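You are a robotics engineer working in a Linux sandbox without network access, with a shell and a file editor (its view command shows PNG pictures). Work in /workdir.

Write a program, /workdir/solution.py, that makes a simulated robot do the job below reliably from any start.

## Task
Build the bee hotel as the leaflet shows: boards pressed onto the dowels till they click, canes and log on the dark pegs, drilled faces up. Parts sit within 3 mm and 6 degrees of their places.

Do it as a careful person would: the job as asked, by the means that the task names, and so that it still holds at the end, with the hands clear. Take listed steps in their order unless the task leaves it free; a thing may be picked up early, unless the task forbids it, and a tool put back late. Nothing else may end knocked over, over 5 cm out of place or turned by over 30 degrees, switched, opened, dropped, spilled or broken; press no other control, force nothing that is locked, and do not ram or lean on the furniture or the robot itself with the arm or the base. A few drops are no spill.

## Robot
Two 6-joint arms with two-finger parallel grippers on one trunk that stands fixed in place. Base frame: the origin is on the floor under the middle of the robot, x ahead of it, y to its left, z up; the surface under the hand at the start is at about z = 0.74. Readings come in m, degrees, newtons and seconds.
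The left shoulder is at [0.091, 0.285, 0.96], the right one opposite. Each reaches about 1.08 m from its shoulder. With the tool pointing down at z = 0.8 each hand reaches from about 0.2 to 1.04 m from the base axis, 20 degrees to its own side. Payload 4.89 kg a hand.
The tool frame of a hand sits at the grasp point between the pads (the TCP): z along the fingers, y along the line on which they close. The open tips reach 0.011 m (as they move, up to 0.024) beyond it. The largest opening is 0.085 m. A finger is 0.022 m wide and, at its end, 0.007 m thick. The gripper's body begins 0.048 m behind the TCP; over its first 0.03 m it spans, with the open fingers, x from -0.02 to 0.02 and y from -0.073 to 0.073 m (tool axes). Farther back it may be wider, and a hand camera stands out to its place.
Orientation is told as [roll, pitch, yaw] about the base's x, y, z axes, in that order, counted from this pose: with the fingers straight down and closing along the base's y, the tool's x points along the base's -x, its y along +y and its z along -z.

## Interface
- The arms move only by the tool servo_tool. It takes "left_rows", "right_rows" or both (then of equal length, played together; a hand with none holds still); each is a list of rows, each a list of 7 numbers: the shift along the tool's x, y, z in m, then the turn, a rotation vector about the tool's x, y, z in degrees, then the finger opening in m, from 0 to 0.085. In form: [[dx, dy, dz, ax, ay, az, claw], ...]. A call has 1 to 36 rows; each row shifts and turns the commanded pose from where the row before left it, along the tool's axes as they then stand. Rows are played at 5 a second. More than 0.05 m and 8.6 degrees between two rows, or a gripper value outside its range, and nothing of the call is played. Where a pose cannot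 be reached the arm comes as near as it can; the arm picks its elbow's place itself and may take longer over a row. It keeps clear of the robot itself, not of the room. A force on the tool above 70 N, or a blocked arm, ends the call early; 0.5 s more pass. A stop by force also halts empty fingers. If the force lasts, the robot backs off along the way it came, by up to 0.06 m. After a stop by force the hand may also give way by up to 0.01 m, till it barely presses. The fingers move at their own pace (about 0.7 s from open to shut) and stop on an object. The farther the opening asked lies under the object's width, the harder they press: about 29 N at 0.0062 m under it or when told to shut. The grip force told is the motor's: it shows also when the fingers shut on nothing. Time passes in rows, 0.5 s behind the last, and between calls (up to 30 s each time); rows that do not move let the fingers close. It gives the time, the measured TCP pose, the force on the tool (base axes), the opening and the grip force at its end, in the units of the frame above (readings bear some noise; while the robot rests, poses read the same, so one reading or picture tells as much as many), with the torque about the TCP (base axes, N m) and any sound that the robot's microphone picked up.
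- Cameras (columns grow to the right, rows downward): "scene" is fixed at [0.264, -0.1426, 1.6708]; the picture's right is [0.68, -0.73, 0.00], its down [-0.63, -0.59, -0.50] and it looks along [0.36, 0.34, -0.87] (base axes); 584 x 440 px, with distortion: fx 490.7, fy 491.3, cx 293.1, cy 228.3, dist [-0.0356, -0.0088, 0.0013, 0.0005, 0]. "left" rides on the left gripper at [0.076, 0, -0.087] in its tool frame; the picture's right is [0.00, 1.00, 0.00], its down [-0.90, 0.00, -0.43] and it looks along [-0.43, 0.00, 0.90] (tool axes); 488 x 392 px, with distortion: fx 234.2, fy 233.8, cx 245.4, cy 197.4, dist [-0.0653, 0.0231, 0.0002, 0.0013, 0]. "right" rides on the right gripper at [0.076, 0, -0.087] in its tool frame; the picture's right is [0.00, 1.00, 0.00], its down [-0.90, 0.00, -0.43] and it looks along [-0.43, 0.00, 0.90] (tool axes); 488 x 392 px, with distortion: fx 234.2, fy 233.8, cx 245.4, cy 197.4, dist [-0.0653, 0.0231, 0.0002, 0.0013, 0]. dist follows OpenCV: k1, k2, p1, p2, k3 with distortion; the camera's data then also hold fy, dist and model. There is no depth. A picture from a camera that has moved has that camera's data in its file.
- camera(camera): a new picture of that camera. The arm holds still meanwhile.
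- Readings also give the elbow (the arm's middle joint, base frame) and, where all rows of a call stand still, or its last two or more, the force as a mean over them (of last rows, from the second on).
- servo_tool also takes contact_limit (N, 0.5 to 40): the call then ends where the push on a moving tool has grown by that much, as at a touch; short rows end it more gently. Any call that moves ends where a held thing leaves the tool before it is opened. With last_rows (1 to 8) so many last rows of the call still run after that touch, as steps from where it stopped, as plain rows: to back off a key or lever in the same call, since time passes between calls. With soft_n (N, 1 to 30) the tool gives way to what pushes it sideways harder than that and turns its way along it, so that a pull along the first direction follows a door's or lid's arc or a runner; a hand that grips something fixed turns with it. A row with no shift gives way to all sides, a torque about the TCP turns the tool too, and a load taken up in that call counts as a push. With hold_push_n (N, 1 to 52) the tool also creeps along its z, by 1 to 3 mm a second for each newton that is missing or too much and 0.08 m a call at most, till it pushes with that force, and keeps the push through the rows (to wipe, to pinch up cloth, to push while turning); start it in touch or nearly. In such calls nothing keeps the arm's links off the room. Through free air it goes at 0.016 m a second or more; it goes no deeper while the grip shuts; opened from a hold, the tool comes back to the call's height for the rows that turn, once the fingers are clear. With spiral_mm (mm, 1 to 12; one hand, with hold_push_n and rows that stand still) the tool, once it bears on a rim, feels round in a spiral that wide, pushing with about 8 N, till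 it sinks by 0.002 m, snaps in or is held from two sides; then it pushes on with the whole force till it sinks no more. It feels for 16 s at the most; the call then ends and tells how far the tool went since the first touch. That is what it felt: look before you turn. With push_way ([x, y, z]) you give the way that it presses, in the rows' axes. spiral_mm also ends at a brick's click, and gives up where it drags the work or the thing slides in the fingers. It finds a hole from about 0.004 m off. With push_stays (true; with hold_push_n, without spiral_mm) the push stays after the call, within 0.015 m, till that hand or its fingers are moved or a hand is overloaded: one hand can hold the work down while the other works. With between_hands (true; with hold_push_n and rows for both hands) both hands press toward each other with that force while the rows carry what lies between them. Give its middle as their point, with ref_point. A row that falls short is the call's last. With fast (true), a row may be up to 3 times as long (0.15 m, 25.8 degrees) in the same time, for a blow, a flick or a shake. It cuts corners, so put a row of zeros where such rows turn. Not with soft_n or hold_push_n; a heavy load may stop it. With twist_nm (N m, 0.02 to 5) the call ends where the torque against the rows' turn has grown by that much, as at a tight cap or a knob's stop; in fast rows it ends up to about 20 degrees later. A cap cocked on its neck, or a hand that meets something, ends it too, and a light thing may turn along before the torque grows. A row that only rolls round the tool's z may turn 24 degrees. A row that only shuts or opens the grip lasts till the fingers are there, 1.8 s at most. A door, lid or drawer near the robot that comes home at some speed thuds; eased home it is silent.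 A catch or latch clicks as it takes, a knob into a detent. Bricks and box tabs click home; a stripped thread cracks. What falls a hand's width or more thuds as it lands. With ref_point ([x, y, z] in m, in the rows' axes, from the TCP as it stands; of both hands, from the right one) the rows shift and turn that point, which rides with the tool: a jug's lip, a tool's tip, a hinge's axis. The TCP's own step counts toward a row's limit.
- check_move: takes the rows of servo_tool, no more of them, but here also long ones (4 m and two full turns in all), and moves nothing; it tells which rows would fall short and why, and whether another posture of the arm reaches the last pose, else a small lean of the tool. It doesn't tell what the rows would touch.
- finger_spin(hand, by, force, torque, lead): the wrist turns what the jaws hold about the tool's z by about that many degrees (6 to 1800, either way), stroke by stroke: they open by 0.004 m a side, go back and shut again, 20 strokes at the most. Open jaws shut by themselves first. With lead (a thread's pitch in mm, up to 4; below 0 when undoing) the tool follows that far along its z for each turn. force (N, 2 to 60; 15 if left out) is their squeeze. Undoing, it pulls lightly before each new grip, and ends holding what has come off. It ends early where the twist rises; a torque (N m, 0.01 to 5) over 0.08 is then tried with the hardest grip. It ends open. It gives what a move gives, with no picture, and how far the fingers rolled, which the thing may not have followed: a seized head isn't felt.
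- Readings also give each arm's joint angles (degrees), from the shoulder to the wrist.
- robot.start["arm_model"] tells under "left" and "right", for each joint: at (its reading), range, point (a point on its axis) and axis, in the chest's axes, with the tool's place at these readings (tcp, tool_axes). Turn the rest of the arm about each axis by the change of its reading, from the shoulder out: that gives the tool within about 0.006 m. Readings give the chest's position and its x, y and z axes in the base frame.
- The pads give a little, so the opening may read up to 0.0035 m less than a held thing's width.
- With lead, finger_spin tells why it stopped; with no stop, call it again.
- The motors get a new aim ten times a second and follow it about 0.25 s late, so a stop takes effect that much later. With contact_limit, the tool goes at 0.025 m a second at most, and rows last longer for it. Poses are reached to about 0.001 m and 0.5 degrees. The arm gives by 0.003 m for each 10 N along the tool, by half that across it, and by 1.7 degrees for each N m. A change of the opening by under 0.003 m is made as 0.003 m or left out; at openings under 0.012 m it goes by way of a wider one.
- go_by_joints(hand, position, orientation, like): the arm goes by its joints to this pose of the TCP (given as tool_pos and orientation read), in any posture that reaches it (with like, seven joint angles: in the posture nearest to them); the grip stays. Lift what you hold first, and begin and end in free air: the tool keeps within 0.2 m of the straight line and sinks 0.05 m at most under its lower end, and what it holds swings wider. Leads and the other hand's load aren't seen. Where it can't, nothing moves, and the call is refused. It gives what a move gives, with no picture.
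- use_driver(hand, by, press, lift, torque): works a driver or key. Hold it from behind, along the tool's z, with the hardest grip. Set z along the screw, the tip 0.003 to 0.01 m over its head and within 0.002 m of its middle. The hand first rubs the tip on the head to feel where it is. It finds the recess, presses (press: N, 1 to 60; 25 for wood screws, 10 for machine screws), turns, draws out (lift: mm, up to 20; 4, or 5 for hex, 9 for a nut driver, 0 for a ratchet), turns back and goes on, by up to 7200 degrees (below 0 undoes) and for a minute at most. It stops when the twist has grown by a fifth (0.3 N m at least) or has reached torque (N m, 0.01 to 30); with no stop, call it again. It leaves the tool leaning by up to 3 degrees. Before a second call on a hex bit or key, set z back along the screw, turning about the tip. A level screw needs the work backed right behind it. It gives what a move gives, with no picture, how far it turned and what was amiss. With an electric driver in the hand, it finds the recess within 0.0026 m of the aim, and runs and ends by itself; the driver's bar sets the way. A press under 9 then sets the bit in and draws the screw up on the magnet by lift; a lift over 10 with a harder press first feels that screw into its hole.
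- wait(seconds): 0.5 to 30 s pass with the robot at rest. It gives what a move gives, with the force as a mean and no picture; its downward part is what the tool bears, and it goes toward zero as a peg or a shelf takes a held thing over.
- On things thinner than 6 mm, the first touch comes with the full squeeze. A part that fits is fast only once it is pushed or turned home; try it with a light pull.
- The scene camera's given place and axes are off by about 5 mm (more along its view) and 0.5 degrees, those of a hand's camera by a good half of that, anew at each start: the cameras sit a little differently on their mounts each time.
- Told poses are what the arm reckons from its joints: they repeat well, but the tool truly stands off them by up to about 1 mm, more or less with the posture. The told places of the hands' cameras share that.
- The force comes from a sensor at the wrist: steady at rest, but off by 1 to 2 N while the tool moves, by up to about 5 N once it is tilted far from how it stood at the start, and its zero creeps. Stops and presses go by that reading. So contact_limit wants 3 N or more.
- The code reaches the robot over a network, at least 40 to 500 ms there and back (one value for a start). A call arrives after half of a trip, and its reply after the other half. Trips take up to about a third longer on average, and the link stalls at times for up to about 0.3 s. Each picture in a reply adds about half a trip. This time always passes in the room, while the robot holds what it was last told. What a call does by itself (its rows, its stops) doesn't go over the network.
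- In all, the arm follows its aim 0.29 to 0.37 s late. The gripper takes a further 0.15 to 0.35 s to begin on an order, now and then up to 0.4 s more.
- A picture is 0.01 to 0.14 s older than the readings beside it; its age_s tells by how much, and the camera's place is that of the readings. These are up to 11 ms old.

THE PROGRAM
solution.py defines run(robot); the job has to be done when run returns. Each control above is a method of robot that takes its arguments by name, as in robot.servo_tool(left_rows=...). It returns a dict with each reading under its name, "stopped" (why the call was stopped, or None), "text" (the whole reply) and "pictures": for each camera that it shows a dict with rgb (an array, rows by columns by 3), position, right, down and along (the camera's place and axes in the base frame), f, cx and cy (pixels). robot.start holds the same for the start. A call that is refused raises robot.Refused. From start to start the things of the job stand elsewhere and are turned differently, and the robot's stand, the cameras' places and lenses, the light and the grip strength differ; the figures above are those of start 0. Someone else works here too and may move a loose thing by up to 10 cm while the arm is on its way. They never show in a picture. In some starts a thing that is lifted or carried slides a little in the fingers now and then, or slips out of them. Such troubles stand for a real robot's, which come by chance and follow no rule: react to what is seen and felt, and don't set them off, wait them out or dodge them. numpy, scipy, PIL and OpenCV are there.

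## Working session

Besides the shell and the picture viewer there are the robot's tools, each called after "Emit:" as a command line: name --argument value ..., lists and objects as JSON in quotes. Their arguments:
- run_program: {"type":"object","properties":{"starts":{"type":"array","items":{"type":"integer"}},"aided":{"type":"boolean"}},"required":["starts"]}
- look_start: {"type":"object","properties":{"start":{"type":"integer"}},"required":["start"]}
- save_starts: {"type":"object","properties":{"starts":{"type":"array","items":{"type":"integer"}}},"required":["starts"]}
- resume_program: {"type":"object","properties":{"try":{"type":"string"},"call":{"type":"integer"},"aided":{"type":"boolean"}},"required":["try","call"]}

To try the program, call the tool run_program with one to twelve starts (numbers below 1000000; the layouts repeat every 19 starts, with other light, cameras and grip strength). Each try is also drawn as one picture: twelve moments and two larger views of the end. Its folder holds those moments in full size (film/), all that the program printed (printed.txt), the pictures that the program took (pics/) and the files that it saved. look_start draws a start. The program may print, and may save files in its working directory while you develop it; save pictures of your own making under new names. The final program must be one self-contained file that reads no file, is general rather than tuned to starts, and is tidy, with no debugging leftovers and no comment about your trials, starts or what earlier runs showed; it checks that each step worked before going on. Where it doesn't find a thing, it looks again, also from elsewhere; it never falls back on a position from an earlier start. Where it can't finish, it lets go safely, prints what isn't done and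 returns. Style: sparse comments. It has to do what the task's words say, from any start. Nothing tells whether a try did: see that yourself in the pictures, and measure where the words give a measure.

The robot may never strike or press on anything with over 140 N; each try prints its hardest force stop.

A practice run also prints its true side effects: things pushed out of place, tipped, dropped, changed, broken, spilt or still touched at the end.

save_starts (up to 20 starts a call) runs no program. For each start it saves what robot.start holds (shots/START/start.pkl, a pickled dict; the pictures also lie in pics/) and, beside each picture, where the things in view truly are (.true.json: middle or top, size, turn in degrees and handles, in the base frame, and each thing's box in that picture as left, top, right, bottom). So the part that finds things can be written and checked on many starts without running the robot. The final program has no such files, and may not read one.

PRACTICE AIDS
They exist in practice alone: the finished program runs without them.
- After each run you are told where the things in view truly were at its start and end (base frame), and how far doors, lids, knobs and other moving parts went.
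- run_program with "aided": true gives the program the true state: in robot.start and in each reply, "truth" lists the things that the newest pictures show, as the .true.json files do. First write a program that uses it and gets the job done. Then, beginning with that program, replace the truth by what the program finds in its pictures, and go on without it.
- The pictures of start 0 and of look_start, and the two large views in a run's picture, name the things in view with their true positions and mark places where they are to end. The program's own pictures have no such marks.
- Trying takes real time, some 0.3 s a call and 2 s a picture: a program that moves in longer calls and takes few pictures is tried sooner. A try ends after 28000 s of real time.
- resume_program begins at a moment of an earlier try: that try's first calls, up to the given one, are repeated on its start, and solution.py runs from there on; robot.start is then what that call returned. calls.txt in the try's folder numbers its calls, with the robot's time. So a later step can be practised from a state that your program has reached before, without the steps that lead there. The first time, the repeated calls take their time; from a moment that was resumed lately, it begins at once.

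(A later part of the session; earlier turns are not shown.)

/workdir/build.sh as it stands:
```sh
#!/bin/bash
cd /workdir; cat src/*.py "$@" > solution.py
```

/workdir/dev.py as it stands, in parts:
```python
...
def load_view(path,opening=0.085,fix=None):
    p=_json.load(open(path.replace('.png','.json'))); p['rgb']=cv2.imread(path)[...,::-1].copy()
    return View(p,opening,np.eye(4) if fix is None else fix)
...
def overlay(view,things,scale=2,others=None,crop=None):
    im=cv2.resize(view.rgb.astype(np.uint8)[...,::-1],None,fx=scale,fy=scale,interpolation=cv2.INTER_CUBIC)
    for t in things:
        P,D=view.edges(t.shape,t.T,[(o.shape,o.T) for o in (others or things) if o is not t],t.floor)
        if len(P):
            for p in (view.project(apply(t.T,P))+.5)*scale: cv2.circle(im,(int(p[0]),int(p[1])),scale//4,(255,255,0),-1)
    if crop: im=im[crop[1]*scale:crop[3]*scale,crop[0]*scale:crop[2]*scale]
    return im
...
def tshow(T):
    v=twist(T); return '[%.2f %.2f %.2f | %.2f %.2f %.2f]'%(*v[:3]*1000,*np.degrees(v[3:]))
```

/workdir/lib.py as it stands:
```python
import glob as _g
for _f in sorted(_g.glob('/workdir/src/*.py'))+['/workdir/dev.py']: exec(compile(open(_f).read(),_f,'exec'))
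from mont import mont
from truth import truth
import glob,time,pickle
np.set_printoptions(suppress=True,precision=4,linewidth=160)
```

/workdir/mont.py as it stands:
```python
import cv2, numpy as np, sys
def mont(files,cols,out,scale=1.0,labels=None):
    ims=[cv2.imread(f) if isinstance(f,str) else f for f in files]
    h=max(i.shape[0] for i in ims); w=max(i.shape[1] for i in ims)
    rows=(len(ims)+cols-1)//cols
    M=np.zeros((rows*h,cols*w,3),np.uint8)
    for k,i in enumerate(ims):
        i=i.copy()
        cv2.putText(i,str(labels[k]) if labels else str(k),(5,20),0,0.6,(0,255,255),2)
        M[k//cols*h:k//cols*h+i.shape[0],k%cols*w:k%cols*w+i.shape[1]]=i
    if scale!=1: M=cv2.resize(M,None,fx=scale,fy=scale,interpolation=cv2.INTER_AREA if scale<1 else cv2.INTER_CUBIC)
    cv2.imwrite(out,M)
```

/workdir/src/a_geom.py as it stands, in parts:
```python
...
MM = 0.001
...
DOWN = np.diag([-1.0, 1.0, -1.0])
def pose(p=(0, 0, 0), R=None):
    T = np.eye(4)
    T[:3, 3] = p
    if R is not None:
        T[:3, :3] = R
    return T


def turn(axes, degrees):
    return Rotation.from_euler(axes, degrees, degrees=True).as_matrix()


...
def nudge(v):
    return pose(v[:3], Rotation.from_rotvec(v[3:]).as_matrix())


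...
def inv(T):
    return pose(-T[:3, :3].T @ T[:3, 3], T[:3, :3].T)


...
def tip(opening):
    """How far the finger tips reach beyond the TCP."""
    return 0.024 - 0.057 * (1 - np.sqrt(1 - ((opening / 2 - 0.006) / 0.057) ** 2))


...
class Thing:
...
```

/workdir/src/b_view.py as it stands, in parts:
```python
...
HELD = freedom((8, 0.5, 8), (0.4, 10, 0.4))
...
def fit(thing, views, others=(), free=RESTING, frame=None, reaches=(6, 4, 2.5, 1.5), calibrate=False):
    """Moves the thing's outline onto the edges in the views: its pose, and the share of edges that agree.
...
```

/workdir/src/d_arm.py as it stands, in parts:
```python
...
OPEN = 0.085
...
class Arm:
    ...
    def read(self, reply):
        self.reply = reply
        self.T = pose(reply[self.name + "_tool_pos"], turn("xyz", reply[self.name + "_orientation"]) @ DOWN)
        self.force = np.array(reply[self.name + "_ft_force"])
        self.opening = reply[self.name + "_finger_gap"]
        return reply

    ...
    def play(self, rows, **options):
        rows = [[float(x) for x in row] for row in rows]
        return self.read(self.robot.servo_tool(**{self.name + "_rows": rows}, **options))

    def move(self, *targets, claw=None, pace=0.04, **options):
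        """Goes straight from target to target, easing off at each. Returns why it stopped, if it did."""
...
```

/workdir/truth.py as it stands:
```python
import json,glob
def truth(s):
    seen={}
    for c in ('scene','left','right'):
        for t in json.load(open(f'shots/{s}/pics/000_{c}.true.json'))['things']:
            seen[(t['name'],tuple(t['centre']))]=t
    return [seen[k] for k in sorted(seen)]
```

```bash
cd /workdir; sed 's/\["stopped in row \([0-9]*\).*/STOP \1/' runs/007_start0/printed.txt | awk '/===== 2/{s=1} /===== 5/{s=0} /===== 9/{s=1} !s' | cut -c1-130; python3 -c "
from mont import *
import glob
f=sorted(glob.glob('runs/007_start0/pics/*.png'))[3:]
print(len(f))
l=[f[i] for i in (6,7,22,23,26,27,28,32,33,39,40,44)]
mont([cv2.imread(x)[20:320,60:430] for x in l],4,'tmp/m1.png',1.3,[x[-12:-9] for x in l])
"
```

```text
cal [677.6 280.0 751.6 | 0.02 -0.04 -78.27] 0.9154827150406875 [-0.02 -0.55 -2.71 | 0.09 0.04 0.14]
===== 0 cane
pick cane [617.5 -29.5 751.9 | -0.00 -0.02 -98.95] 0.91
   at 27.6 [617.4 -29.0 832.2 | 0.20 0.00 -8.70] F [ 0.2 -0.4  0.6] g 0.036 0.1 []
   gripped 29.2 [617.4 -29.1 832.2 | 0.20 -0.10 -8.70] F [ 0.3 -0.2  0.2] g 0.018 29.1 []
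   lifted 30.8 [617.2 -29.7 862.3 | 0.20 0.00 -8.70] F [ 0.2 -0.1 -0.3] g 0.018 28.3 []
   hotel [677.3 280.0 751.9 | 0.01 -0.06 -78.22] 0.94
   held [1.53 -0.34 -3.43 | -0.38 1.15 -0.01] 0.84
   hotel [677.4 280.0 751.7 | -0.01 -0.11 -78.28] 0.91
   held [-0.24 -0.00 0.02 | -0.02 0.16 -0.00] 0.85
   err [0.33 -0.61 0.65 | 0.21 0.12 -0.33] [ 0.1 -0.8  0.2]
   err [0.41 -0.21 0.16 | -0.19 -0.08 0.17] [ 0.5 -0.1  0.7]
   err [-0.07 0.18 0.14 | 0.21 0.22 0.17] [ 0.4 -0.1  0.3]
   down 43.3 [660.2 318.6 847.9 | 0.60 -1.30 -78.10] F [ 0.  -0.9  1.3] g 0.018 28.8 STOP 4
   err [-0.08 0.01 12.65 | 0.21 0.12 0.17]
   open 45.0 [660.2 318.6 847.9 | 0.60 -1.30 -78.10] F [ 0.  -0.4  0.4] g 0.024 0.0 []
   hotel [677.7 280.0 751.7 | -0.07 -0.18 -78.24] 0.9
   placed [-0.33 -6.78 -14.87 | -5.95 6.02 -2.23] 0.51
===== 1 cane
pick cane [610.4 -76.8 751.9 | -0.01 -0.00 -100.62] 0.93
   at 56.6 [610.0 -77.1 832.6 | -0.20 -0.20 -8.70] F [ 0.  -0.3  0.3] g 0.036 0.2 []
   gripped 58.4 [610.1 -77.2 832.6 | -0.20 -0.20 -8.70] F [ 0.  -0.3  0.9] g 0.018 28.5 []
   lifted 60.0 [610.3 -77.2 862.6 | -0.20 -0.20 -8.70] F [ 0.1 -0.1 -0.7] g 0.018 28.9 []
   hotel [677.4 280.1 751.8 | -0.04 -0.18 -78.34] 0.9
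   held [1.46 -0.23 -3.26 | -0.23 1.57 0.01] 0.87
   hotel [677.6 279.9 751.7 | -0.02 -0.19 -78.26] 0.93
   held [2.58 -0.06 -0.56 | -0.06 -1.37 -0.00] 0.97
   err [0.90 -1.45 0.29 | 0.04 0.08 0.27] [ 0.4 -0.2  0.4]
   err [-0.28 0.19 0.20 | 0.04 0.08 -0.23] [0. 0. 0.]
   err [-0.27 0.29 0.10 | 0.04 0.08 -0.23] [-0.3 -0.4  0.3]
   down 72.7 [664.4 301.5 848.4 | 0.20 -0.30 -78.40] F [ 0.7 -0.3  0.6] g 0.0168 29.1 STOP 4
   err [-0.33 -0.04 12.20 | -0.06 0.08 -0.13]
   open 74.3 [664.3 301.4 848.4 | 0.20 -0.30 -78.40] F [ 0.  -0.4  0.3] g 0.0227 0.0 []
   hotel [677.4 279.8 751.7 | -0.04 -0.22 -78.35] 0.93
   placed [5.27 4.19 -0.67 | 4.61 -1.94 0.09] 0.43
===== 5 cross
pick cross [701.1 496.3 748.2 | 0.00 0.00 -108.18] 0.97
   at 176.2 [701.6 496.3 833.9 | 0.10 0.00 71.60] F [ 0.1 -0.4 -0.1] g 0.03 0.0 []
   gripped 177.8 [701.5 496.4 833.9 | 0.00 0.00 71.60] F [ 0.2 -0.3  0.6] g 0.012 28.9 []
   lifted 179.5 [701.1 496.5 864.0 | 0.10 0.00 71.60] F [ 0.1 -0.4 -1.4] g 0.012 29.4 []
   hotel [679.0 281.5 751.6 | -0.03 -0.14 -77.69] 0.86
   held [-0.65 0.58 0.46 | 0.44 0.36 -0.19] 0.94
   hotel [679.0 281.7 751.5 | -0.06 -0.16 -77.76] 0.9
   held [0.06 0.19 -0.06 | 0.17 -0.04 0.03] 0.98
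   err [0.80 -1.16 1.66 | 0.07 -0.13 -0.10] [-0.2 -0.3 -0.5]
   err [0.26 -0.33 -0.63 | 0.07 -0.13 0.40] [ 0.   0.  -0.5]
   err [-0.41 -0.89 0.07 | -0.23 0.37 -0.10] [-0.5 -0.1 -0.6]
   dropped 194.1 [655.2 276.6 861.9 | -0.80 -0.10 -77.70] F [ 0.  -0.1  0.1] g 0.02 0.1 []
   fell [-0.06 0.38 1.52 | -0.00 -0.05 -0.59] 0.97
   down 200.6 [651.7 275.9 847.2 | -0.20 -0.30 -77.70] F [ 0.2 -0.6  1.3] g 0.0 23.3 STOP 8
   err [0.38 0.26 1.68 | -0.14 -0.14 0.06]
   push 10 202.5 [651.9 275.9 846.9 | 0.10 -0.20 -77.60] F [-2.3 -0.4  9.2] g 0.0 19.0 []
   err [0.25 0.95 1.40 | 0.16 -0.04 0.16]
   push 15 204.3 [652.0 275.6 846.5 | 0.30 -0.10 -77.60] F [-1.5  0.7 14.8] g 0.0 19.2 []
   err [0.40 1.31 1.02 | 0.36 0.06 0.16]
   push 20 206.1 [651.7 275.5 845.8 | 0.10 -0.20 -77.60] F [-5.4  0.3 20.3] g 0.0 18.4 ['heard: snap']
   err [0.60 0.67 0.30 | 0.16 -0.04 0.16]
   push 25 207.9 [651.7 275.5 845.7 | 0.20 -0.20 -77.60] F [-6.2  0.5 25.5] g 0.0 19.3 []
   err [0.60 0.84 0.21 | 0.26 -0.04 0.16]
   push 30 209.9 [651.8 275.5 845.7 | 0.20 -0.20 -77.60] F [-7.4  0.8 29.4] g 0.0 19.3 []
   err [0.62 0.93 0.21 | 0.26 -0.04 0.16]
   push 40 211.8 [651.8 275.5 845.7 | 0.30 -0.10 -77.60] F [-9.7  0.7 38.4] g 0.0 19.0 []
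   err [0.46 1.10 0.22 | 0.36 0.06 0.16]
   open 214.7 [651.7 275.8 853.1 | 0.00 -0.30 -77.70] F [-0.3 -0.5 -0.5] g 0.03 0.1 []
   hotel [679.1 281.6 751.4 | -0.05 -0.18 -77.67] 0.9
   placed [-1.09 0.37 1.67 | 0.07 0.79 -0.37] 0.98
===== 6 cross
pick cross [758.2 478.3 747.9 | -0.00 -0.02 -108.15] 0.99
   at 227.6 [758.0 478.5 833.5 | -0.40 0.20 71.70] F [-0.1 -0.1 -0.2] g 0.03 0.0 []
   gripped 229.4 [758.0 478.4 833.5 | -0.40 0.20 71.70] F [-0.1 -0.1  0. ] g 0.012 28.9 []
   lifted 231.0 [758.2 478.3 863.3 | -0.40 0.20 71.70] F [ 0.   0.1 -1.1] g 0.012 29.0 []
   hotel [679.1 281.5 751.6 | -0.03 -0.17 -77.76] 0.92
   held [-1.30 0.43 1.00 | 0.42 0.10 -0.12] 0.93
   hotel [679.2 281.8 751.7 | -0.01 -0.15 -77.69] 0.88
   held [-0.01 0.43 0.12 | 0.39 -0.07 0.10] 0.98
   err [0.86 -1.12 0.39 | -0.18 0.07 0.17] [ 0.2 -0.2 -0.5]
   err [-0.47 -0.63 0.19 | -0.18 0.07 0.17] [ 0.  -0.1 -0.5]
   err [0.86 -0.03 0.18 | 0.12 -0.33 -0.33] [ 0.  -0.1 -0.1]
   dropped 245.6 [686.9 282.4 861.5 | -0.70 -0.50 -78.00] F [0.  0.2 0.1] g 0.02 0.1 []
   fell [-0.34 -0.45 1.80 | -0.09 0.22 -0.15] 0.99
   down 252.2 [690.9 284.5 847.0 | 0.10 -0.00 -77.50] F [-0.3 -0.3  0.9] g 0.0 23.1 STOP 8
   err [-0.09 0.65 1.32 | 0.11 0.15 0.19]
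   push 10 254.0 [691.4 284.5 846.8 | 0.20 0.00 -77.50] F [-2.  -0.1  9.2] g 0.0 23.1 []
   err [0.02 1.31 1.11 | 0.21 0.15 0.19]
   push 15 255.8 [692.0 284.5 846.4 | 0.30 0.00 -77.40] F [-2.  -0.6 14.2] g 0.0 22.7 []
   err [0.15 2.06 0.70 | 0.31 0.15 0.29]
   push 20 257.7 [691.3 284.1 845.5 | 0.20 0.00 -77.50] F [-4.7  0.2 19.9] g 0.0 23.0 ['heard: snap']
   err [0.38 1.12 -0.19 | 0.21 0.15 0.19]
   push 25 259.5 [691.2 284.2 845.5 | 0.30 -0.10 -77.50] F [-3.5 -1.5 23.9] g 0.0 22.6 []
   err [0.43 1.21 -0.20 | 0.31 0.05 0.19]
   push 30 261.3 [691.4 284.2 845.5 | 0.30 -0.10 -77.50] F [-4.8 -1.2 28.1] g 0.0 23.3 []
   err [0.47 1.41 -0.20 | 0.31 0.05 0.19]
   push 40 263.2 [691.5 284.2 845.4 | 0.40 -0.10 -77.50] F [-7.3 -1.1 38.8] g 0.0 23.4 []
   err [0.49 1.67 -0.30 | 0.41 0.05 0.19]
   open 265.9 [691.5 284.6 852.5 | 0.10 -0.00 -77.50] F [-0.3 -0.2 -0.2] g 0.03 0.0 []
   hotel [679.2 281.8 751.5 | 0.01 -0.15 -77.77] 0.88
   placed [-3.19 0.25 3.06 | 0.28 2.20 -0.01] 0.96
===== 7 cross
pick cross [814.9 458.6 748.1 | 0.00 -0.00 -108.13] 0.98
   at 279.5 [815.0 458.4 814.3 | 0.10 0.20 71.80] F [-0.3 -0.3  0.7] g 0.03 0.1 []
   gripped 281.1 [815.0 458.4 814.8 | 0.10 0.10 71.80] F [-0.6 -0.2  0.5] g 0.012 28.7 []
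   lifted 282.8 [814.8 458.2 844.6 | 0.10 0.20 71.80] F [-0.5 -0.2 -0.6] g 0.012 28.5 []
   hotel [679.3 281.5 751.5 | -0.00 -0.16 -77.71] 0.93
   held [-0.18 -0.26 -3.33 | -0.18 0.17 -0.04] 0.89
   hotel [679.6 281.7 751.3 | -0.02 -0.21 -77.74] 0.85
   held [0.23 0.02 -1.17 | 0.02 0.06 -0.14] 0.91
   err [-0.03 -1.80 0.98 | -0.24 0.24 -0.23] [-0.2 -0.4 -0.5]
   err [0.62 1.13 0.19 | 0.07 -0.26 0.27] [-0.2 -0.1 -0.3]
   err [0.08 -0.40 -0.11 | 0.06 -0.26 -0.23] [-0.3  0.1 -0.5]
   down 298.2 [596.3 264.5 824.5 | 0.20 -0.40 -77.80] F [0.2 0.2 1.9] g 0.012 29.2 STOP 7
   err [-0.07 -0.55 1.98 | 0.06 0.04 -0.23]
   push 10 300.1 [596.6 264.4 824.1 | 0.10 -0.30 -77.80] F [-1.4  0.3  9.7] g 0.012 29.1 []
   err [-0.04 -0.40 1.58 | -0.04 0.14 -0.23]
   push 15 301.9 [596.8 264.3 824.0 | 0.10 -0.40 -77.80] F [-3.3  0.4 14.7] g 0.012 29.0 []
   err [0.23 -0.23 1.48 | -0.04 0.04 -0.23]
   push 20 303.8 [596.4 264.0 823.1 | 0.20 -0.60 -77.80] F [-2.3 -2.  19.5] g 0.012 28.5 ['heard: snap']
   err [0.68 -0.56 0.59 | 0.06 -0.16 -0.23]
   push 25 305.6 [596.3 264.0 820.4 | 0.20 -0.70 -77.80] F [-2.9 -1.9 21.1] g 0.012 28.7 []
   err [0.77 -0.66 -2.11 | 0.06 -0.26 -0.23]
   push 30 307.4 [596.7 264.0 811.7 | 0.20 -0.70 -77.80] F [-3.  -1.9 21. ] g 0.012 28.6 []
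   err [0.83 -0.26 -10.81 | 0.06 -0.26 -0.23]
   push 40 309.3 [596.6 264.1 795.4 | 0.10 -0.70 -77.80] F [-4.  -1.7 21.4] g 0.012 28.6 []
   err [0.65 -0.45 -27.11 | -0.04 -0.26 -0.23]
   open 311.1 [596.7 264.1 795.4 | 0.10 -0.70 -77.80] F [-0.3 -0.1  0.8] g 0.018 0.1 []
   hotel [680.3 282.2 751.3 | -0.03 -0.24 -77.79] 0.85
   placed [0.37 0.13 0.08 | 0.05 -0.19 -0.11] 0.93
===== 8 side
pick side [723.1 130.8 748.0 | -0.00 0.02 4.56] 1.0
   at 323.1 [734.5 131.2 814.3 | 0.30 0.40 4.50] F [-0.6 -0.2  0.2] g 0.03 0.0 []
   gripped 324.9 [734.4 131.2 814.2 | 0.60 0.00 4.50] F [-0.6 -0.3  0.4] g 0.012 28.3 []
   lifted 326.6 [734.4 132.6 844.0 | 0.60 0.00 4.50] F [-0.6 -0.2 -0.8] g 0.012 29.1 []
   hotel [679.9 282.1 751.6 | -0.07 -0.20 -77.87] 0.9
   held [-0.87 -0.03 0.19 | -0.14 0.25 -0.02] 0.98
   hotel [680.0 282.3 751.4 | -0.12 -0.19 -77.85] 0.89
   held [-0.10 0.18 1.89 | 0.06 -0.18 0.09] 0.95
   err [1.36 1.29 0.31 | 0.14 0.09 0.13] [-0.1  0.1 -0.1]
   err [0.03 0.38 0.70 | 0.14 -0.01 -0.37] [-1.1 -0.2  1.9]
   err [-0.10 0.01 1.66 | -0.16 0.29 0.03] [ 0.1 -1.8  4.2]
   down 341.4 [619.1 324.7 834.1 | -0.10 0.00 -167.90] F [-0.1  0.1  0.7] g 0.012 28.4 STOP 3
   err [-0.18 -0.17 18.64 | -0.36 0.19 0.03]
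   push 10 343.2 [619.1 324.6 834.1 | -0.10 0.00 -167.90] F [-2.2 -0.3  9.6] g 0.012 29.2 []
   err [-0.16 -0.07 18.64 | -0.36 0.19 0.03]
   push 15 345.1 [619.0 324.8 834.1 | 0.00 0.10 -167.90] F [-1.7 -1.5 13.6] g 0.012 29.0 []
   err [-0.21 -0.18 18.66 | -0.26 0.29 0.03]
   push 20 346.9 [619.1 324.8 833.8 | 0.10 0.20 -167.90] F [-2.6 -1.5 18.2] g 0.012 27.8 []
   err [-0.42 -0.04 18.39 | -0.16 0.39 0.03]
   push 25 348.7 [619.7 324.7 830.4 | 0.00 0.30 -167.90] F [-2.6 -1.7 20.5] g 0.012 28.3 []
   err [-1.11 0.06 15.01 | -0.26 0.49 0.03]
   push 30 350.6 [620.4 324.9 822.2 | 0.00 0.40 -167.90] F [-0.8 -0.2 21. ] g 0.012 28.8 []
   err [-1.96 -0.02 6.83 | -0.26 0.59 0.03]
   push 40 352.4 [620.9 325.0 806.2 | 0.10 0.50 -167.90] F [ 0.2 -2.  23.9] g 0.012 28.9 []
   err [-2.62 0.05 -9.14 | -0.16 0.69 0.03]
   open 354.5 [620.8 325.1 806.2 | 0.10 0.40 -167.90] F [-0.7 -0.5  0.4] g 0.018 0.0 []
   hotel [680.0 282.3 751.4 | -0.14 -0.17 -77.88] 0.91
   placed [-7.21 -3.34 17.77 | -1.26 1.36 -2.89] 0.83
46
```

View /workdir/tmp/m1.png

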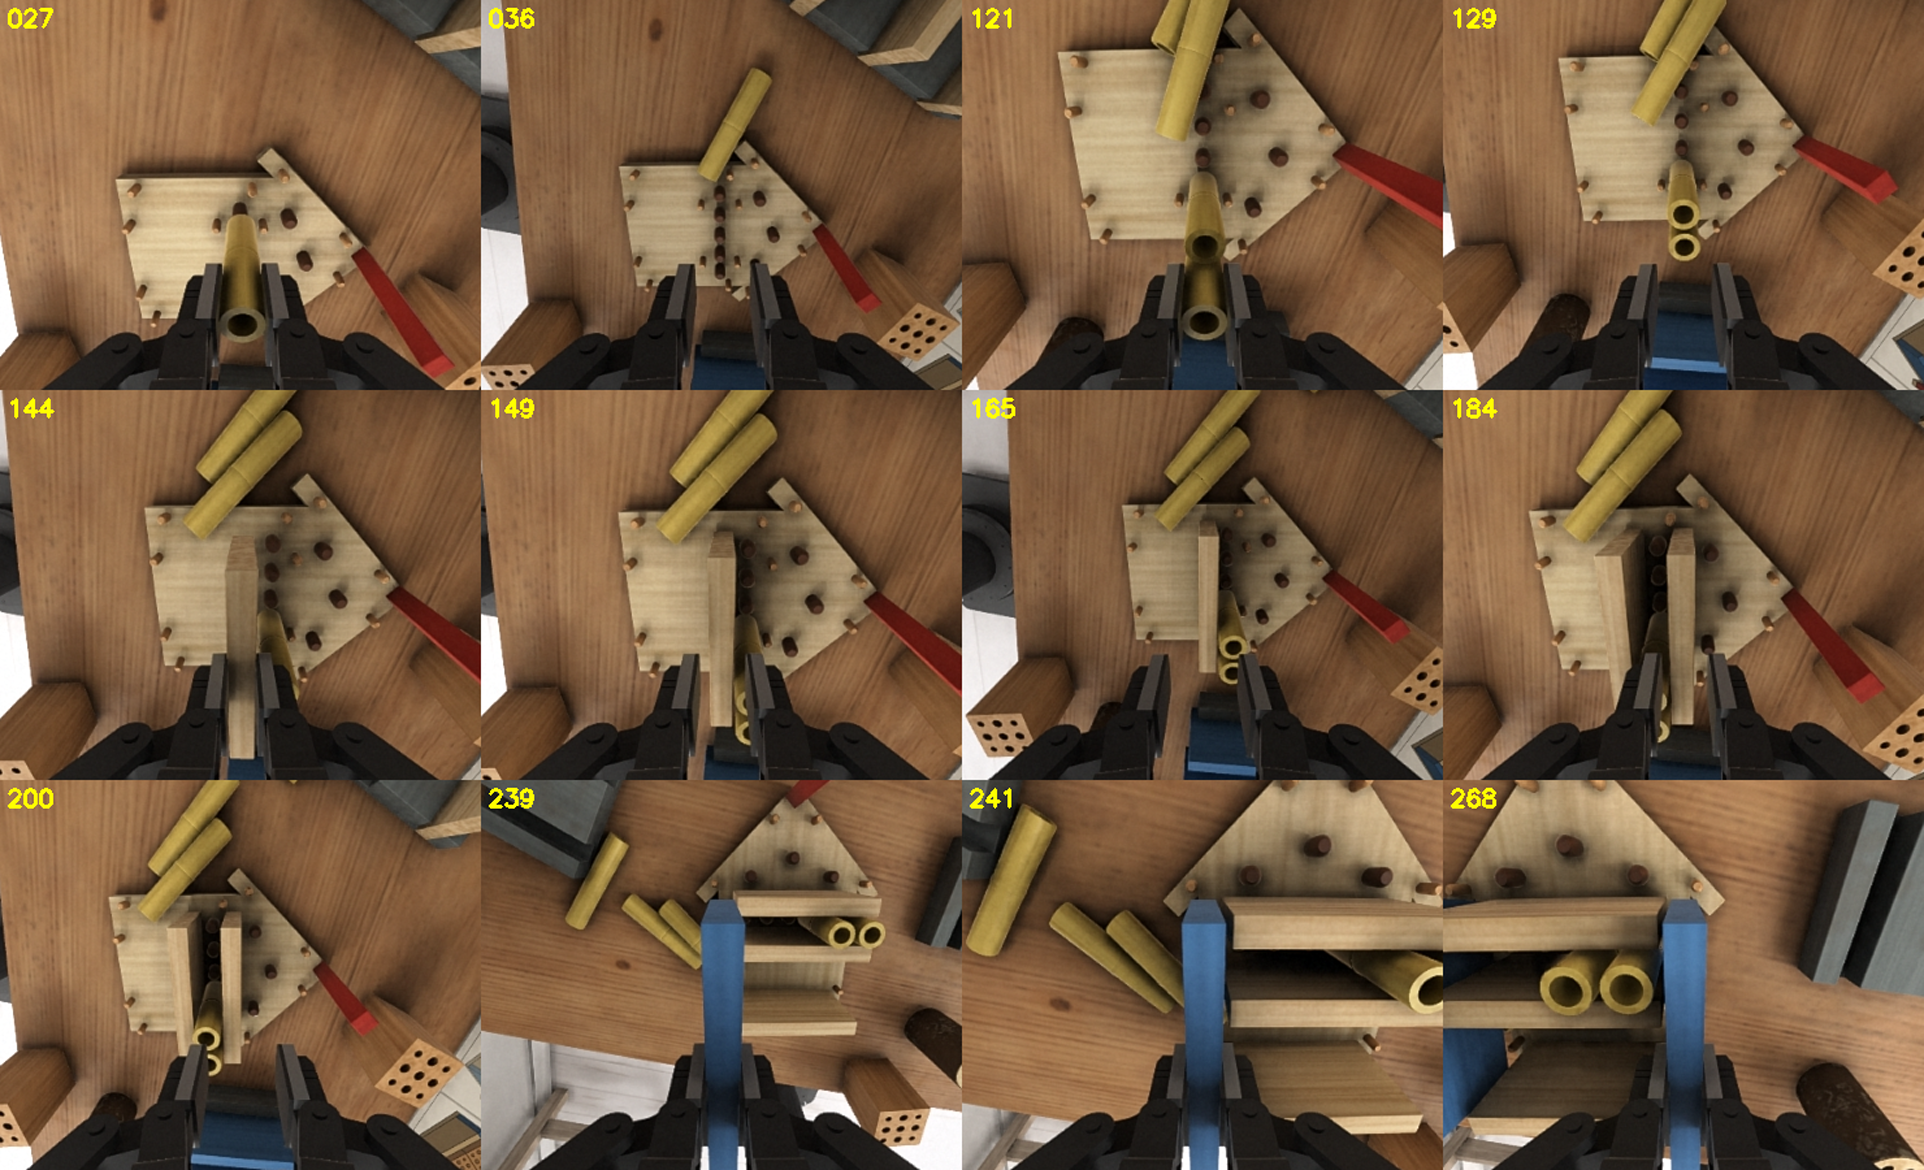

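```bash
cd /workdir; cat > t5.py <<'E'
from lib import *
fix=nudge(np.r_[np.array([-0.02,-0.55,-2.71])*MM,np.radians([0.09,0.04,0.14])])
f=sorted(glob.glob('runs/007_start0/pics/*.png'))[3:]
out=[]
for i in (5,6,10,18,22):
    v=load_view(f[i],0.018,fix)
    H=pose((0,0,tip(.018)-.028+.085),DOWN); t=Thing('cane',v.tool@H,0)
    out.append(overlay(v,[t],6,crop=(215,130,275,300)))
    T,sh=fit(t,[v],[],HELD,v.tool@pose((0,0,0.015))); print(f[i],tshow(inv(t.T)@T),sh)
out.append(cv2.resize(cv2.imread(f[7])[60:170,210:290],None,fx=4.5,fy=4.5,interpolation=cv2.INTER_CUBIC))
cv2.imwrite('tmp/m0.png',np.hstack([np.pad(o,((0,1020-o.shape[0]),(0,0),(0,0))) for o in out]))
E
python3 t5.py; sed 's/\["stopped in row \([0-9]*\).*/STOP \1/' runs/007_start0/printed.txt | awk '/===== 2/{s=1} /===== 5/{s=0} s' | grep -E "=====|held|err|placed" | cut -c1-130
cat > exp2.py <<'E'
def run(robot):
    L=Arm(robot,'left')
    L.move(pose((0.68,0.25,0.95),turn('z',-50)@DOWN))
    T0=L.T.copy()
    def rep(tag):
        o=L.reply
        print(tag,tshow(inv(T0)@L.T),o['left_joint angles'])
    rep('arrived')
    for i in range(2): L.read(robot.wait(seconds=0.5)); rep('wait')
    for i in range(2): L.play([[0]*6+[OPEN]]); rep('zero')
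    for ax,st in ((0,0.0003),(1,0.0003),(2,0.001),(5,0.15)):
        c=0
        for k in [1]*6+[-1]*6:
            r=[0]*6+[OPEN]; r[ax]=st*k; c+=st*k; L.play([r]); rep('ax%d %.2f'%(ax,c*(1000 if ax<3 else 1)))
E
./build.sh dev.py exp2.py
```

```text
runs/007_start0/pics/024_left.png [1.54 -0.33 -2.76 | -0.38 1.16 -0.01] 0.8347715748249555
runs/007_start0/pics/027_left.png [1.30 -0.24 -2.74 | -0.33 1.31 0.01] 0.8185730386861595
runs/007_start0/pics/051_left.png [3.98 -0.03 -3.85 | -0.11 0.32 0.00] 0.7106035189111608
runs/007_start0/pics/099_left.png [1.47 -0.28 -3.24 | -0.35 1.11 0.00] 0.9062949914527086
runs/007_start0/pics/121_left.png [-10.56 0.55 1.93 | 0.20 5.97 -0.03] 0.7360843066200224
===== 2 cane
   held [1.52 -0.31 -3.23 | -0.32 0.96 0.00] 0.83
   held [1.91 -0.16 -0.71 | -0.15 -0.80 -0.01] 0.89
   err [1.21 -1.75 0.25 | -0.13 -0.22 0.22] [ 0.  -0.2  0. ]
   err [-0.13 0.80 0.34 | 0.37 -0.02 -0.28] [ 0.  -0.3 -0.1]
   err [-0.21 -0.17 0.23 | -0.23 0.08 0.12] [-0.2 -0.5  0. ]
   err [-0.22 0.25 12.53 | -0.13 0.18 0.02]
   placed [-1.38 4.60 -2.98 | 2.89 3.59 -0.11] 0.43
===== 3 cane
   held [1.29 -0.35 -3.03 | -0.40 1.14 0.01] 0.97
   held [-3.24 0.05 1.22 | 0.04 1.40 0.01] 0.96
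   err [0.54 -0.15 1.11 | 0.42 0.05 -0.16] [-0.1 -0.4  0.4]
   err [-0.01 -0.53 0.10 | -0.38 0.25 0.30] [ 0.3 -0.2  0. ]
   err [-0.16 -0.85 0.02 | -0.08 -0.25 -0.19] [ 0.2 -0.1 -0.2]
   err [0.10 -0.54 -1.09 | -0.08 -0.15 -0.19]
   placed [3.92 0.27 -7.33 | -0.02 0.60 -0.35] 0.95
===== 4 cane
   held [0.99 -0.27 -2.97 | -0.34 1.12 0.01] 0.97
   held [0.25 -0.50 -0.08 | -0.33 -0.10 -0.01] 0.94
   err [1.05 -1.30 0.86 | 0.03 0.44 0.32] [ 0.1 -0.5  0.1]
   err [0.42 -0.01 -0.10 | -0.17 -0.36 -0.18] [-0.2 -1.   0.3]
   err [0.16 0.41 -0.21 | 0.33 -0.16 -0.17] [-0.1 -0.6  0. ]
   err [-0.10 0.87 -2.01 | 0.33 -0.16 -0.17]
   placed [3.24 1.02 -6.70 | 0.35 0.61 -2.59] 0.91
```

View /workdir/tmp/m0.png

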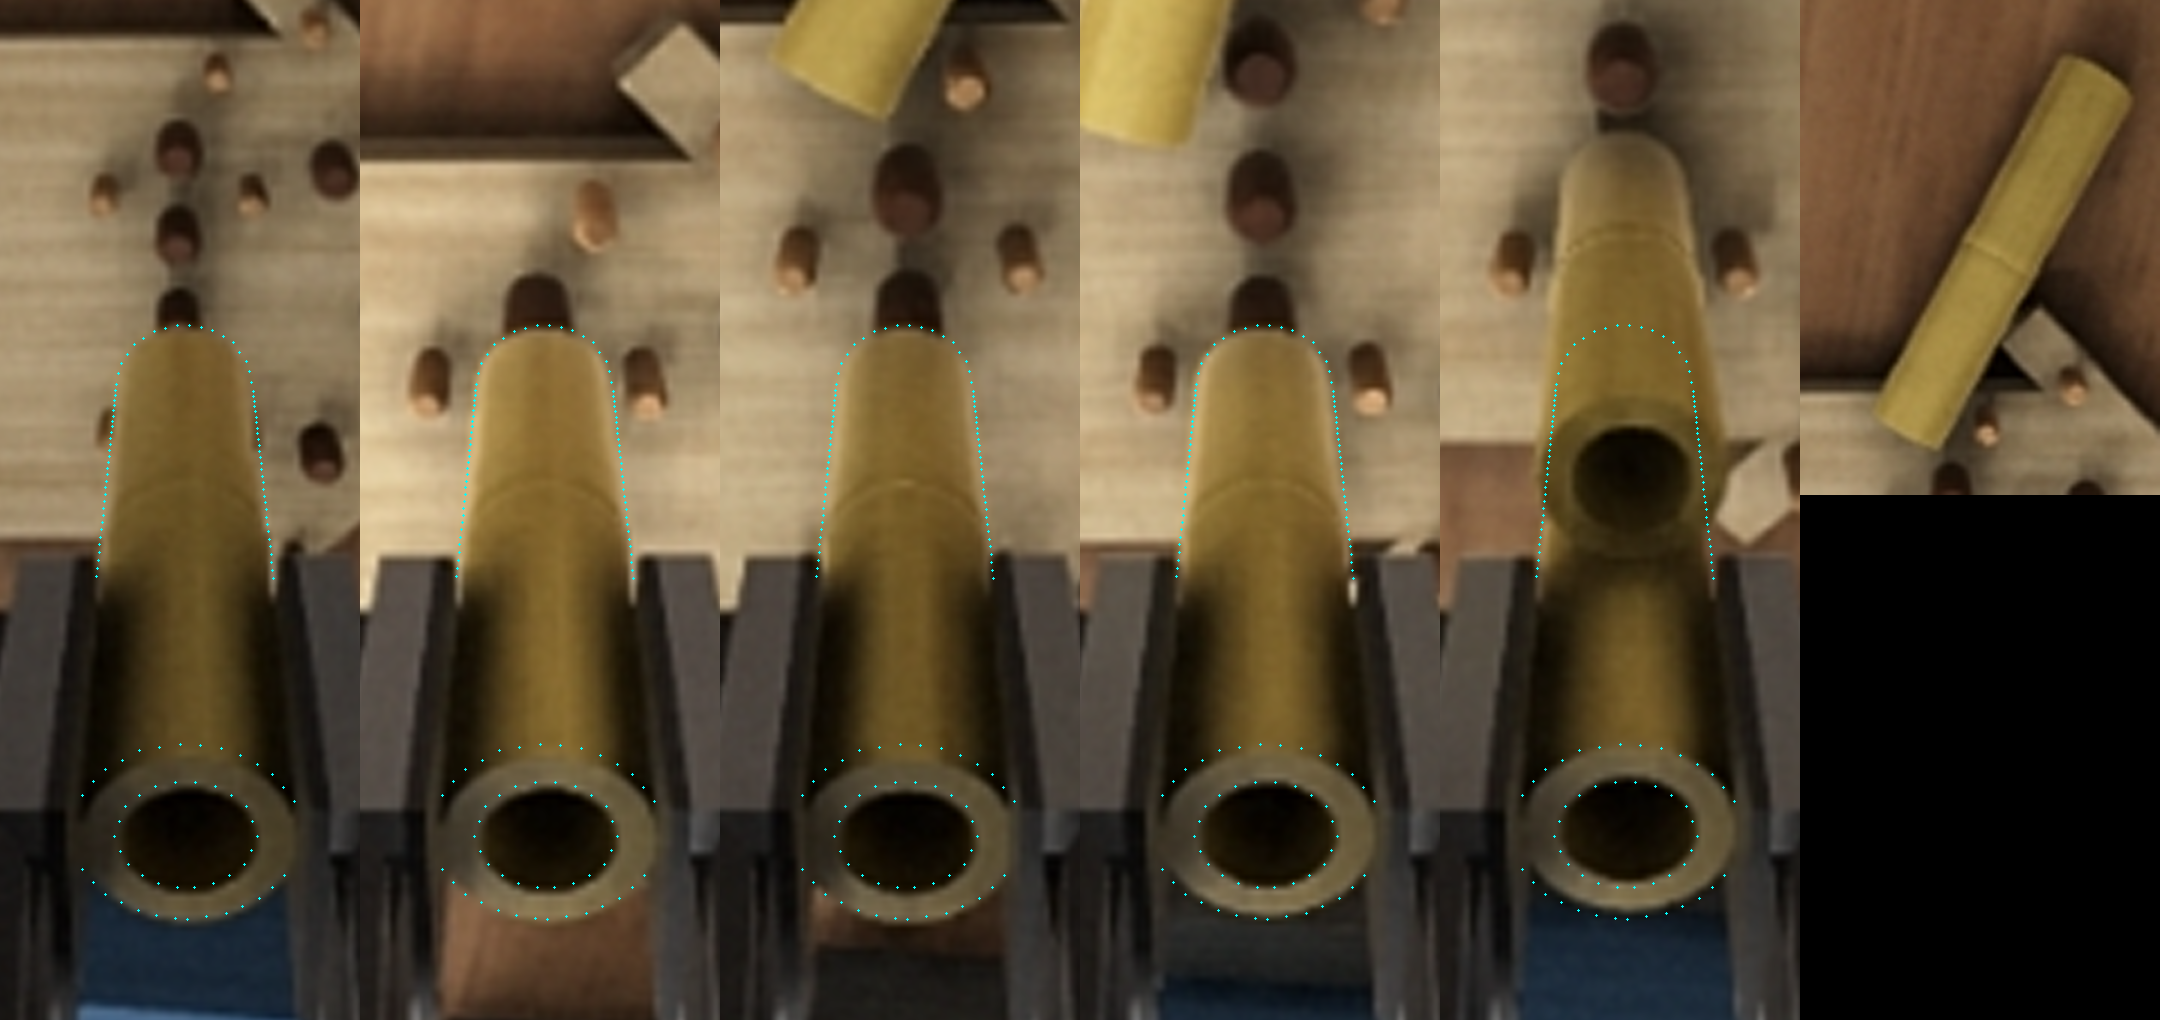

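Emit:
run_program --starts '[0]' --aided true

```text
start 0: the program ran to its end; ended at 57 s after 53 calls; force stops 0; side effects: none; picture: runs/008_start0/film.png
truly, at the start (base frame, m): back board middle [0.677, 0.279, 0.796], turned -78.0 degrees; cross board middle [0.701, 0.496, 0.783], turned -108.0 degrees; cross board middle [0.758, 0.478, 0.783], turned -108.0 degrees; cross board middle [0.815, 0.459, 0.783], turned -108.0 degrees; side board middle [0.723, 0.13, 0.783], turned -85.0 degrees; roof board middle [0.576, 0.649, 0.798], turned -108.0 degrees; side board middle [0.728, 0.07, 0.783], turned -85.0 degrees; roof board middle [0.639, 0.629, 0.798], turned -108.0 degrees; drilled block middle [0.831, 0.256, 0.782], turned -16.0 degrees; drilled block middle [0.516, 0.133, 0.782], turned -164.0 degrees; drilled log middle [0.592, 0.094, 0.782], turned -152.0 degrees; bamboo cane middle [0.617, -0.03, 0.794], turned -99.0 degrees; bamboo cane middle [0.61, -0.078, 0.794], turned -99.0 degrees; bamboo cane middle [0.603, -0.125, 0.794], turned -99.0 degrees; bamboo cane middle [0.665, -0.037, 0.794], turned -99.0 degrees; bamboo cane middle [0.658, -0.085, 0.794], turned -99.0 degrees
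truly, at the end (base frame, m): back board middle [0.677, 0.279, 0.796], turned -78.0 degrees; cross board middle [0.701, 0.496, 0.783], turned -108.0 degrees; cross board middle [0.758, 0.478, 0.783], turned -108.0 degrees; cross board middle [0.815, 0.459, 0.783], turned -108.0 degrees; side board middle [0.723, 0.13, 0.783], turned -85.0 degrees; roof board middle [0.576, 0.649, 0.798], turned -108.0 degrees; side board middle [0.728, 0.07, 0.783], turned -85.0 degrees; roof board middle [0.639, 0.629, 0.798], turned -108.0 degrees; drilled block middle [0.831, 0.256, 0.782], turned -16.0 degrees; drilled block middle [0.516, 0.133, 0.782], turned -164.0 degrees; drilled log middle [0.592, 0.094, 0.782], turned -152.0 degrees; bamboo cane middle [0.617, -0.03, 0.794], turned -99.0 degrees; bamboo cane middle [0.61, -0.078, 0.794], turned -99.0 degrees; bamboo cane middle [0.603, -0.125, 0.794], turned -99.0 degrees; bamboo cane middle [0.665, -0.037, 0.794], turned -99.0 degrees; bamboo cane middle [0.658, -0.085, 0.794], turned -99.0 degrees
.2, 113.9, 90.0, -46.8]
ax1 0.90 [0.05 1.34 -0.10 | 0.10 0.00 -0.10] [3.2, 23.6, 0.0, 90.1, 113.9, 90.0, -46.8]
ax1 0.60 [0.05 1.34 -0.10 | 0.10 0.00 -0.10] [3.2, 23.6, 0.0, 90.1, 113.9, 90.0, -46.8]
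ax1 0.30 [-0.33 0.24 0.10 | 0.10 0.00 -0.10] [3.3, 23.5, 0.0, 90.2, 113.9, 90.0, -46.7]
ax1 0.00 [-0.26 0.31 0.10 | 0.10 0.00 -0.10] [3.3, 23.5, 0.0, 90.2, 113.9, 90.0, -46.7]
ax2 1.00 [0.00 -0.00 0.90 | 0.10 0.00 -0.10] [3.3, 23.6, 0.0, 90.3, 114.1, 90.0, -46.7]
ax2 2.00 [0.00 -0.01 2.00 | 0.10 0.00 -0.10] [3.3, 23.6, 0.0, 90.4, 114.2, 90.0, -46.7]
ax2 3.00 [-0.05 0.21 2.80 | 0.10 0.00 -0.10] [3.3, 23.7, 0.0, 90.5, 114.3, 90.0, -46.7]
ax2 4.00 [-0.05 0.21 2.90 | 0.10 0.00 -0.10] [3.3, 23.7, 0.0, 90.5, 114.3, 90.0, -46.7]
ax2 5.00 [-0.20 0.07 4.20 | 0.10 0.00 -0.10] [3.3, 23.8, 0.0, 90.6, 114.5, 90.0, -46.7]
ax2 6.00 [0.09 0.04 5.70 | 0.10 0.00 -0.10] [3.3, 23.8, 0.0, 90.7, 114.7, 90.0, -46.7]
ax2 5.00 [0.02 0.12 4.70 | 0.10 0.00 -0.10] [3.3, 23.8, 0.0, 90.6, 114.6, 90.0, -46.7]
ax2 4.00 [-0.04 0.20 3.80 | 0.10 0.00 -0.10] [3.3, 23.7, 0.0, 90.5, 114.4, 90.0, -46.7]
ax2 3.00 [-0.19 0.22 2.60 | 0.10 0.00 -0.10] [3.3, 23.7, 0.0, 90.5, 114.3, 90.0, -46.7]
ax2 2.00 [-0.13 0.15 1.70 | 0.10 0.00 -0.10] [3.3, 23.6, 0.0, 90.4, 114.1, 90.0, -46.7]
ax2 1.00 [-0.13 0.15 0.80 | 0.10 0.00 -0.10] [3.3, 23.6, 0.0, 90.3, 114.0, 90.0, -46.7]
ax2 0.00 [-0.05 0.22 -0.40 | 0.10 0.00 -0.10] [3.3, 23.5, 0.0, 90.2, 113.9, 90.0, -46.7]
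ax5 0.15 [-0.13 0.15 -0.40 | 0.10 0.00 -0.10] [3.3, 23.5, 0.0, 90.2, 113.9, 90.0, -46.7]
ax5 0.30 [-0.13 0.15 -0.40 | 0.10 0.00 -0.10] [3.3, 23.5, 0.0, 90.2, 113.9, 90.0, -46.7]
ax5 0.45 [-0.13 0.15 -0.40 | 0.10 -0.00 0.40] [3.3, 23.5, 0.0, 90.2, 113.9, 90.0, -47.2]
ax5 0.60 [-0.13 0.15 -0.40 | 0.10 -0.00 0.40] [3.3, 23.5, 0.0, 90.2, 113.9, 90.0, -47.2]
ax5 0.75 [-0.13 0.15 -0.40 | 0.10 -0.00 0.40] [3.3, 23.5, 0.0, 90.2, 113.9, 90.0, -47.2]
ax5 0.90 [-0.05 0.22 -0.40 | 0.10 -0.00 0.90] [3.3, 23.5, 0.0, 90.2, 113.9, 90.0, -47.7]
ax5 0.75 [-0.13 0.15 -0.40 | 0.10 -0.00 0.90] [3.3, 23.5, 0.0, 90.2, 113.9, 90.0, -47.7]
ax5 0.60 [-0.12 0.30 -0.40 | 0.10 -0.00 0.40] [3.3, 23.5, 0.0, 90.2, 113.9, 90.0, -47.2]
ax5 0.45 [-0.05 0.22 -0.40 | 0.10 -0.00 0.40] [3.3, 23.5, 0.0, 90.2, 113.9, 90.0, -47.2]
ax5 0.30 [-0.05 0.22 -0.40 | 0.10 -0.00 0.40] [3.3, 23.5, 0.0, 90.2, 113.9, 90.0, -47.2]
ax5 0.15 [-0.12 0.30 -0.40 | 0.10 0.00 -0.10] [3.3, 23.5, 0.0, 90.2, 113.9, 90.0, -46.7]
ax5 -0.00 [-0.12 0.30 -0.50 | 0.10 0.00 -0.10] [3.3, 23.5, 0.0, 90.2, 113.9, 90.0, -46.7]
```

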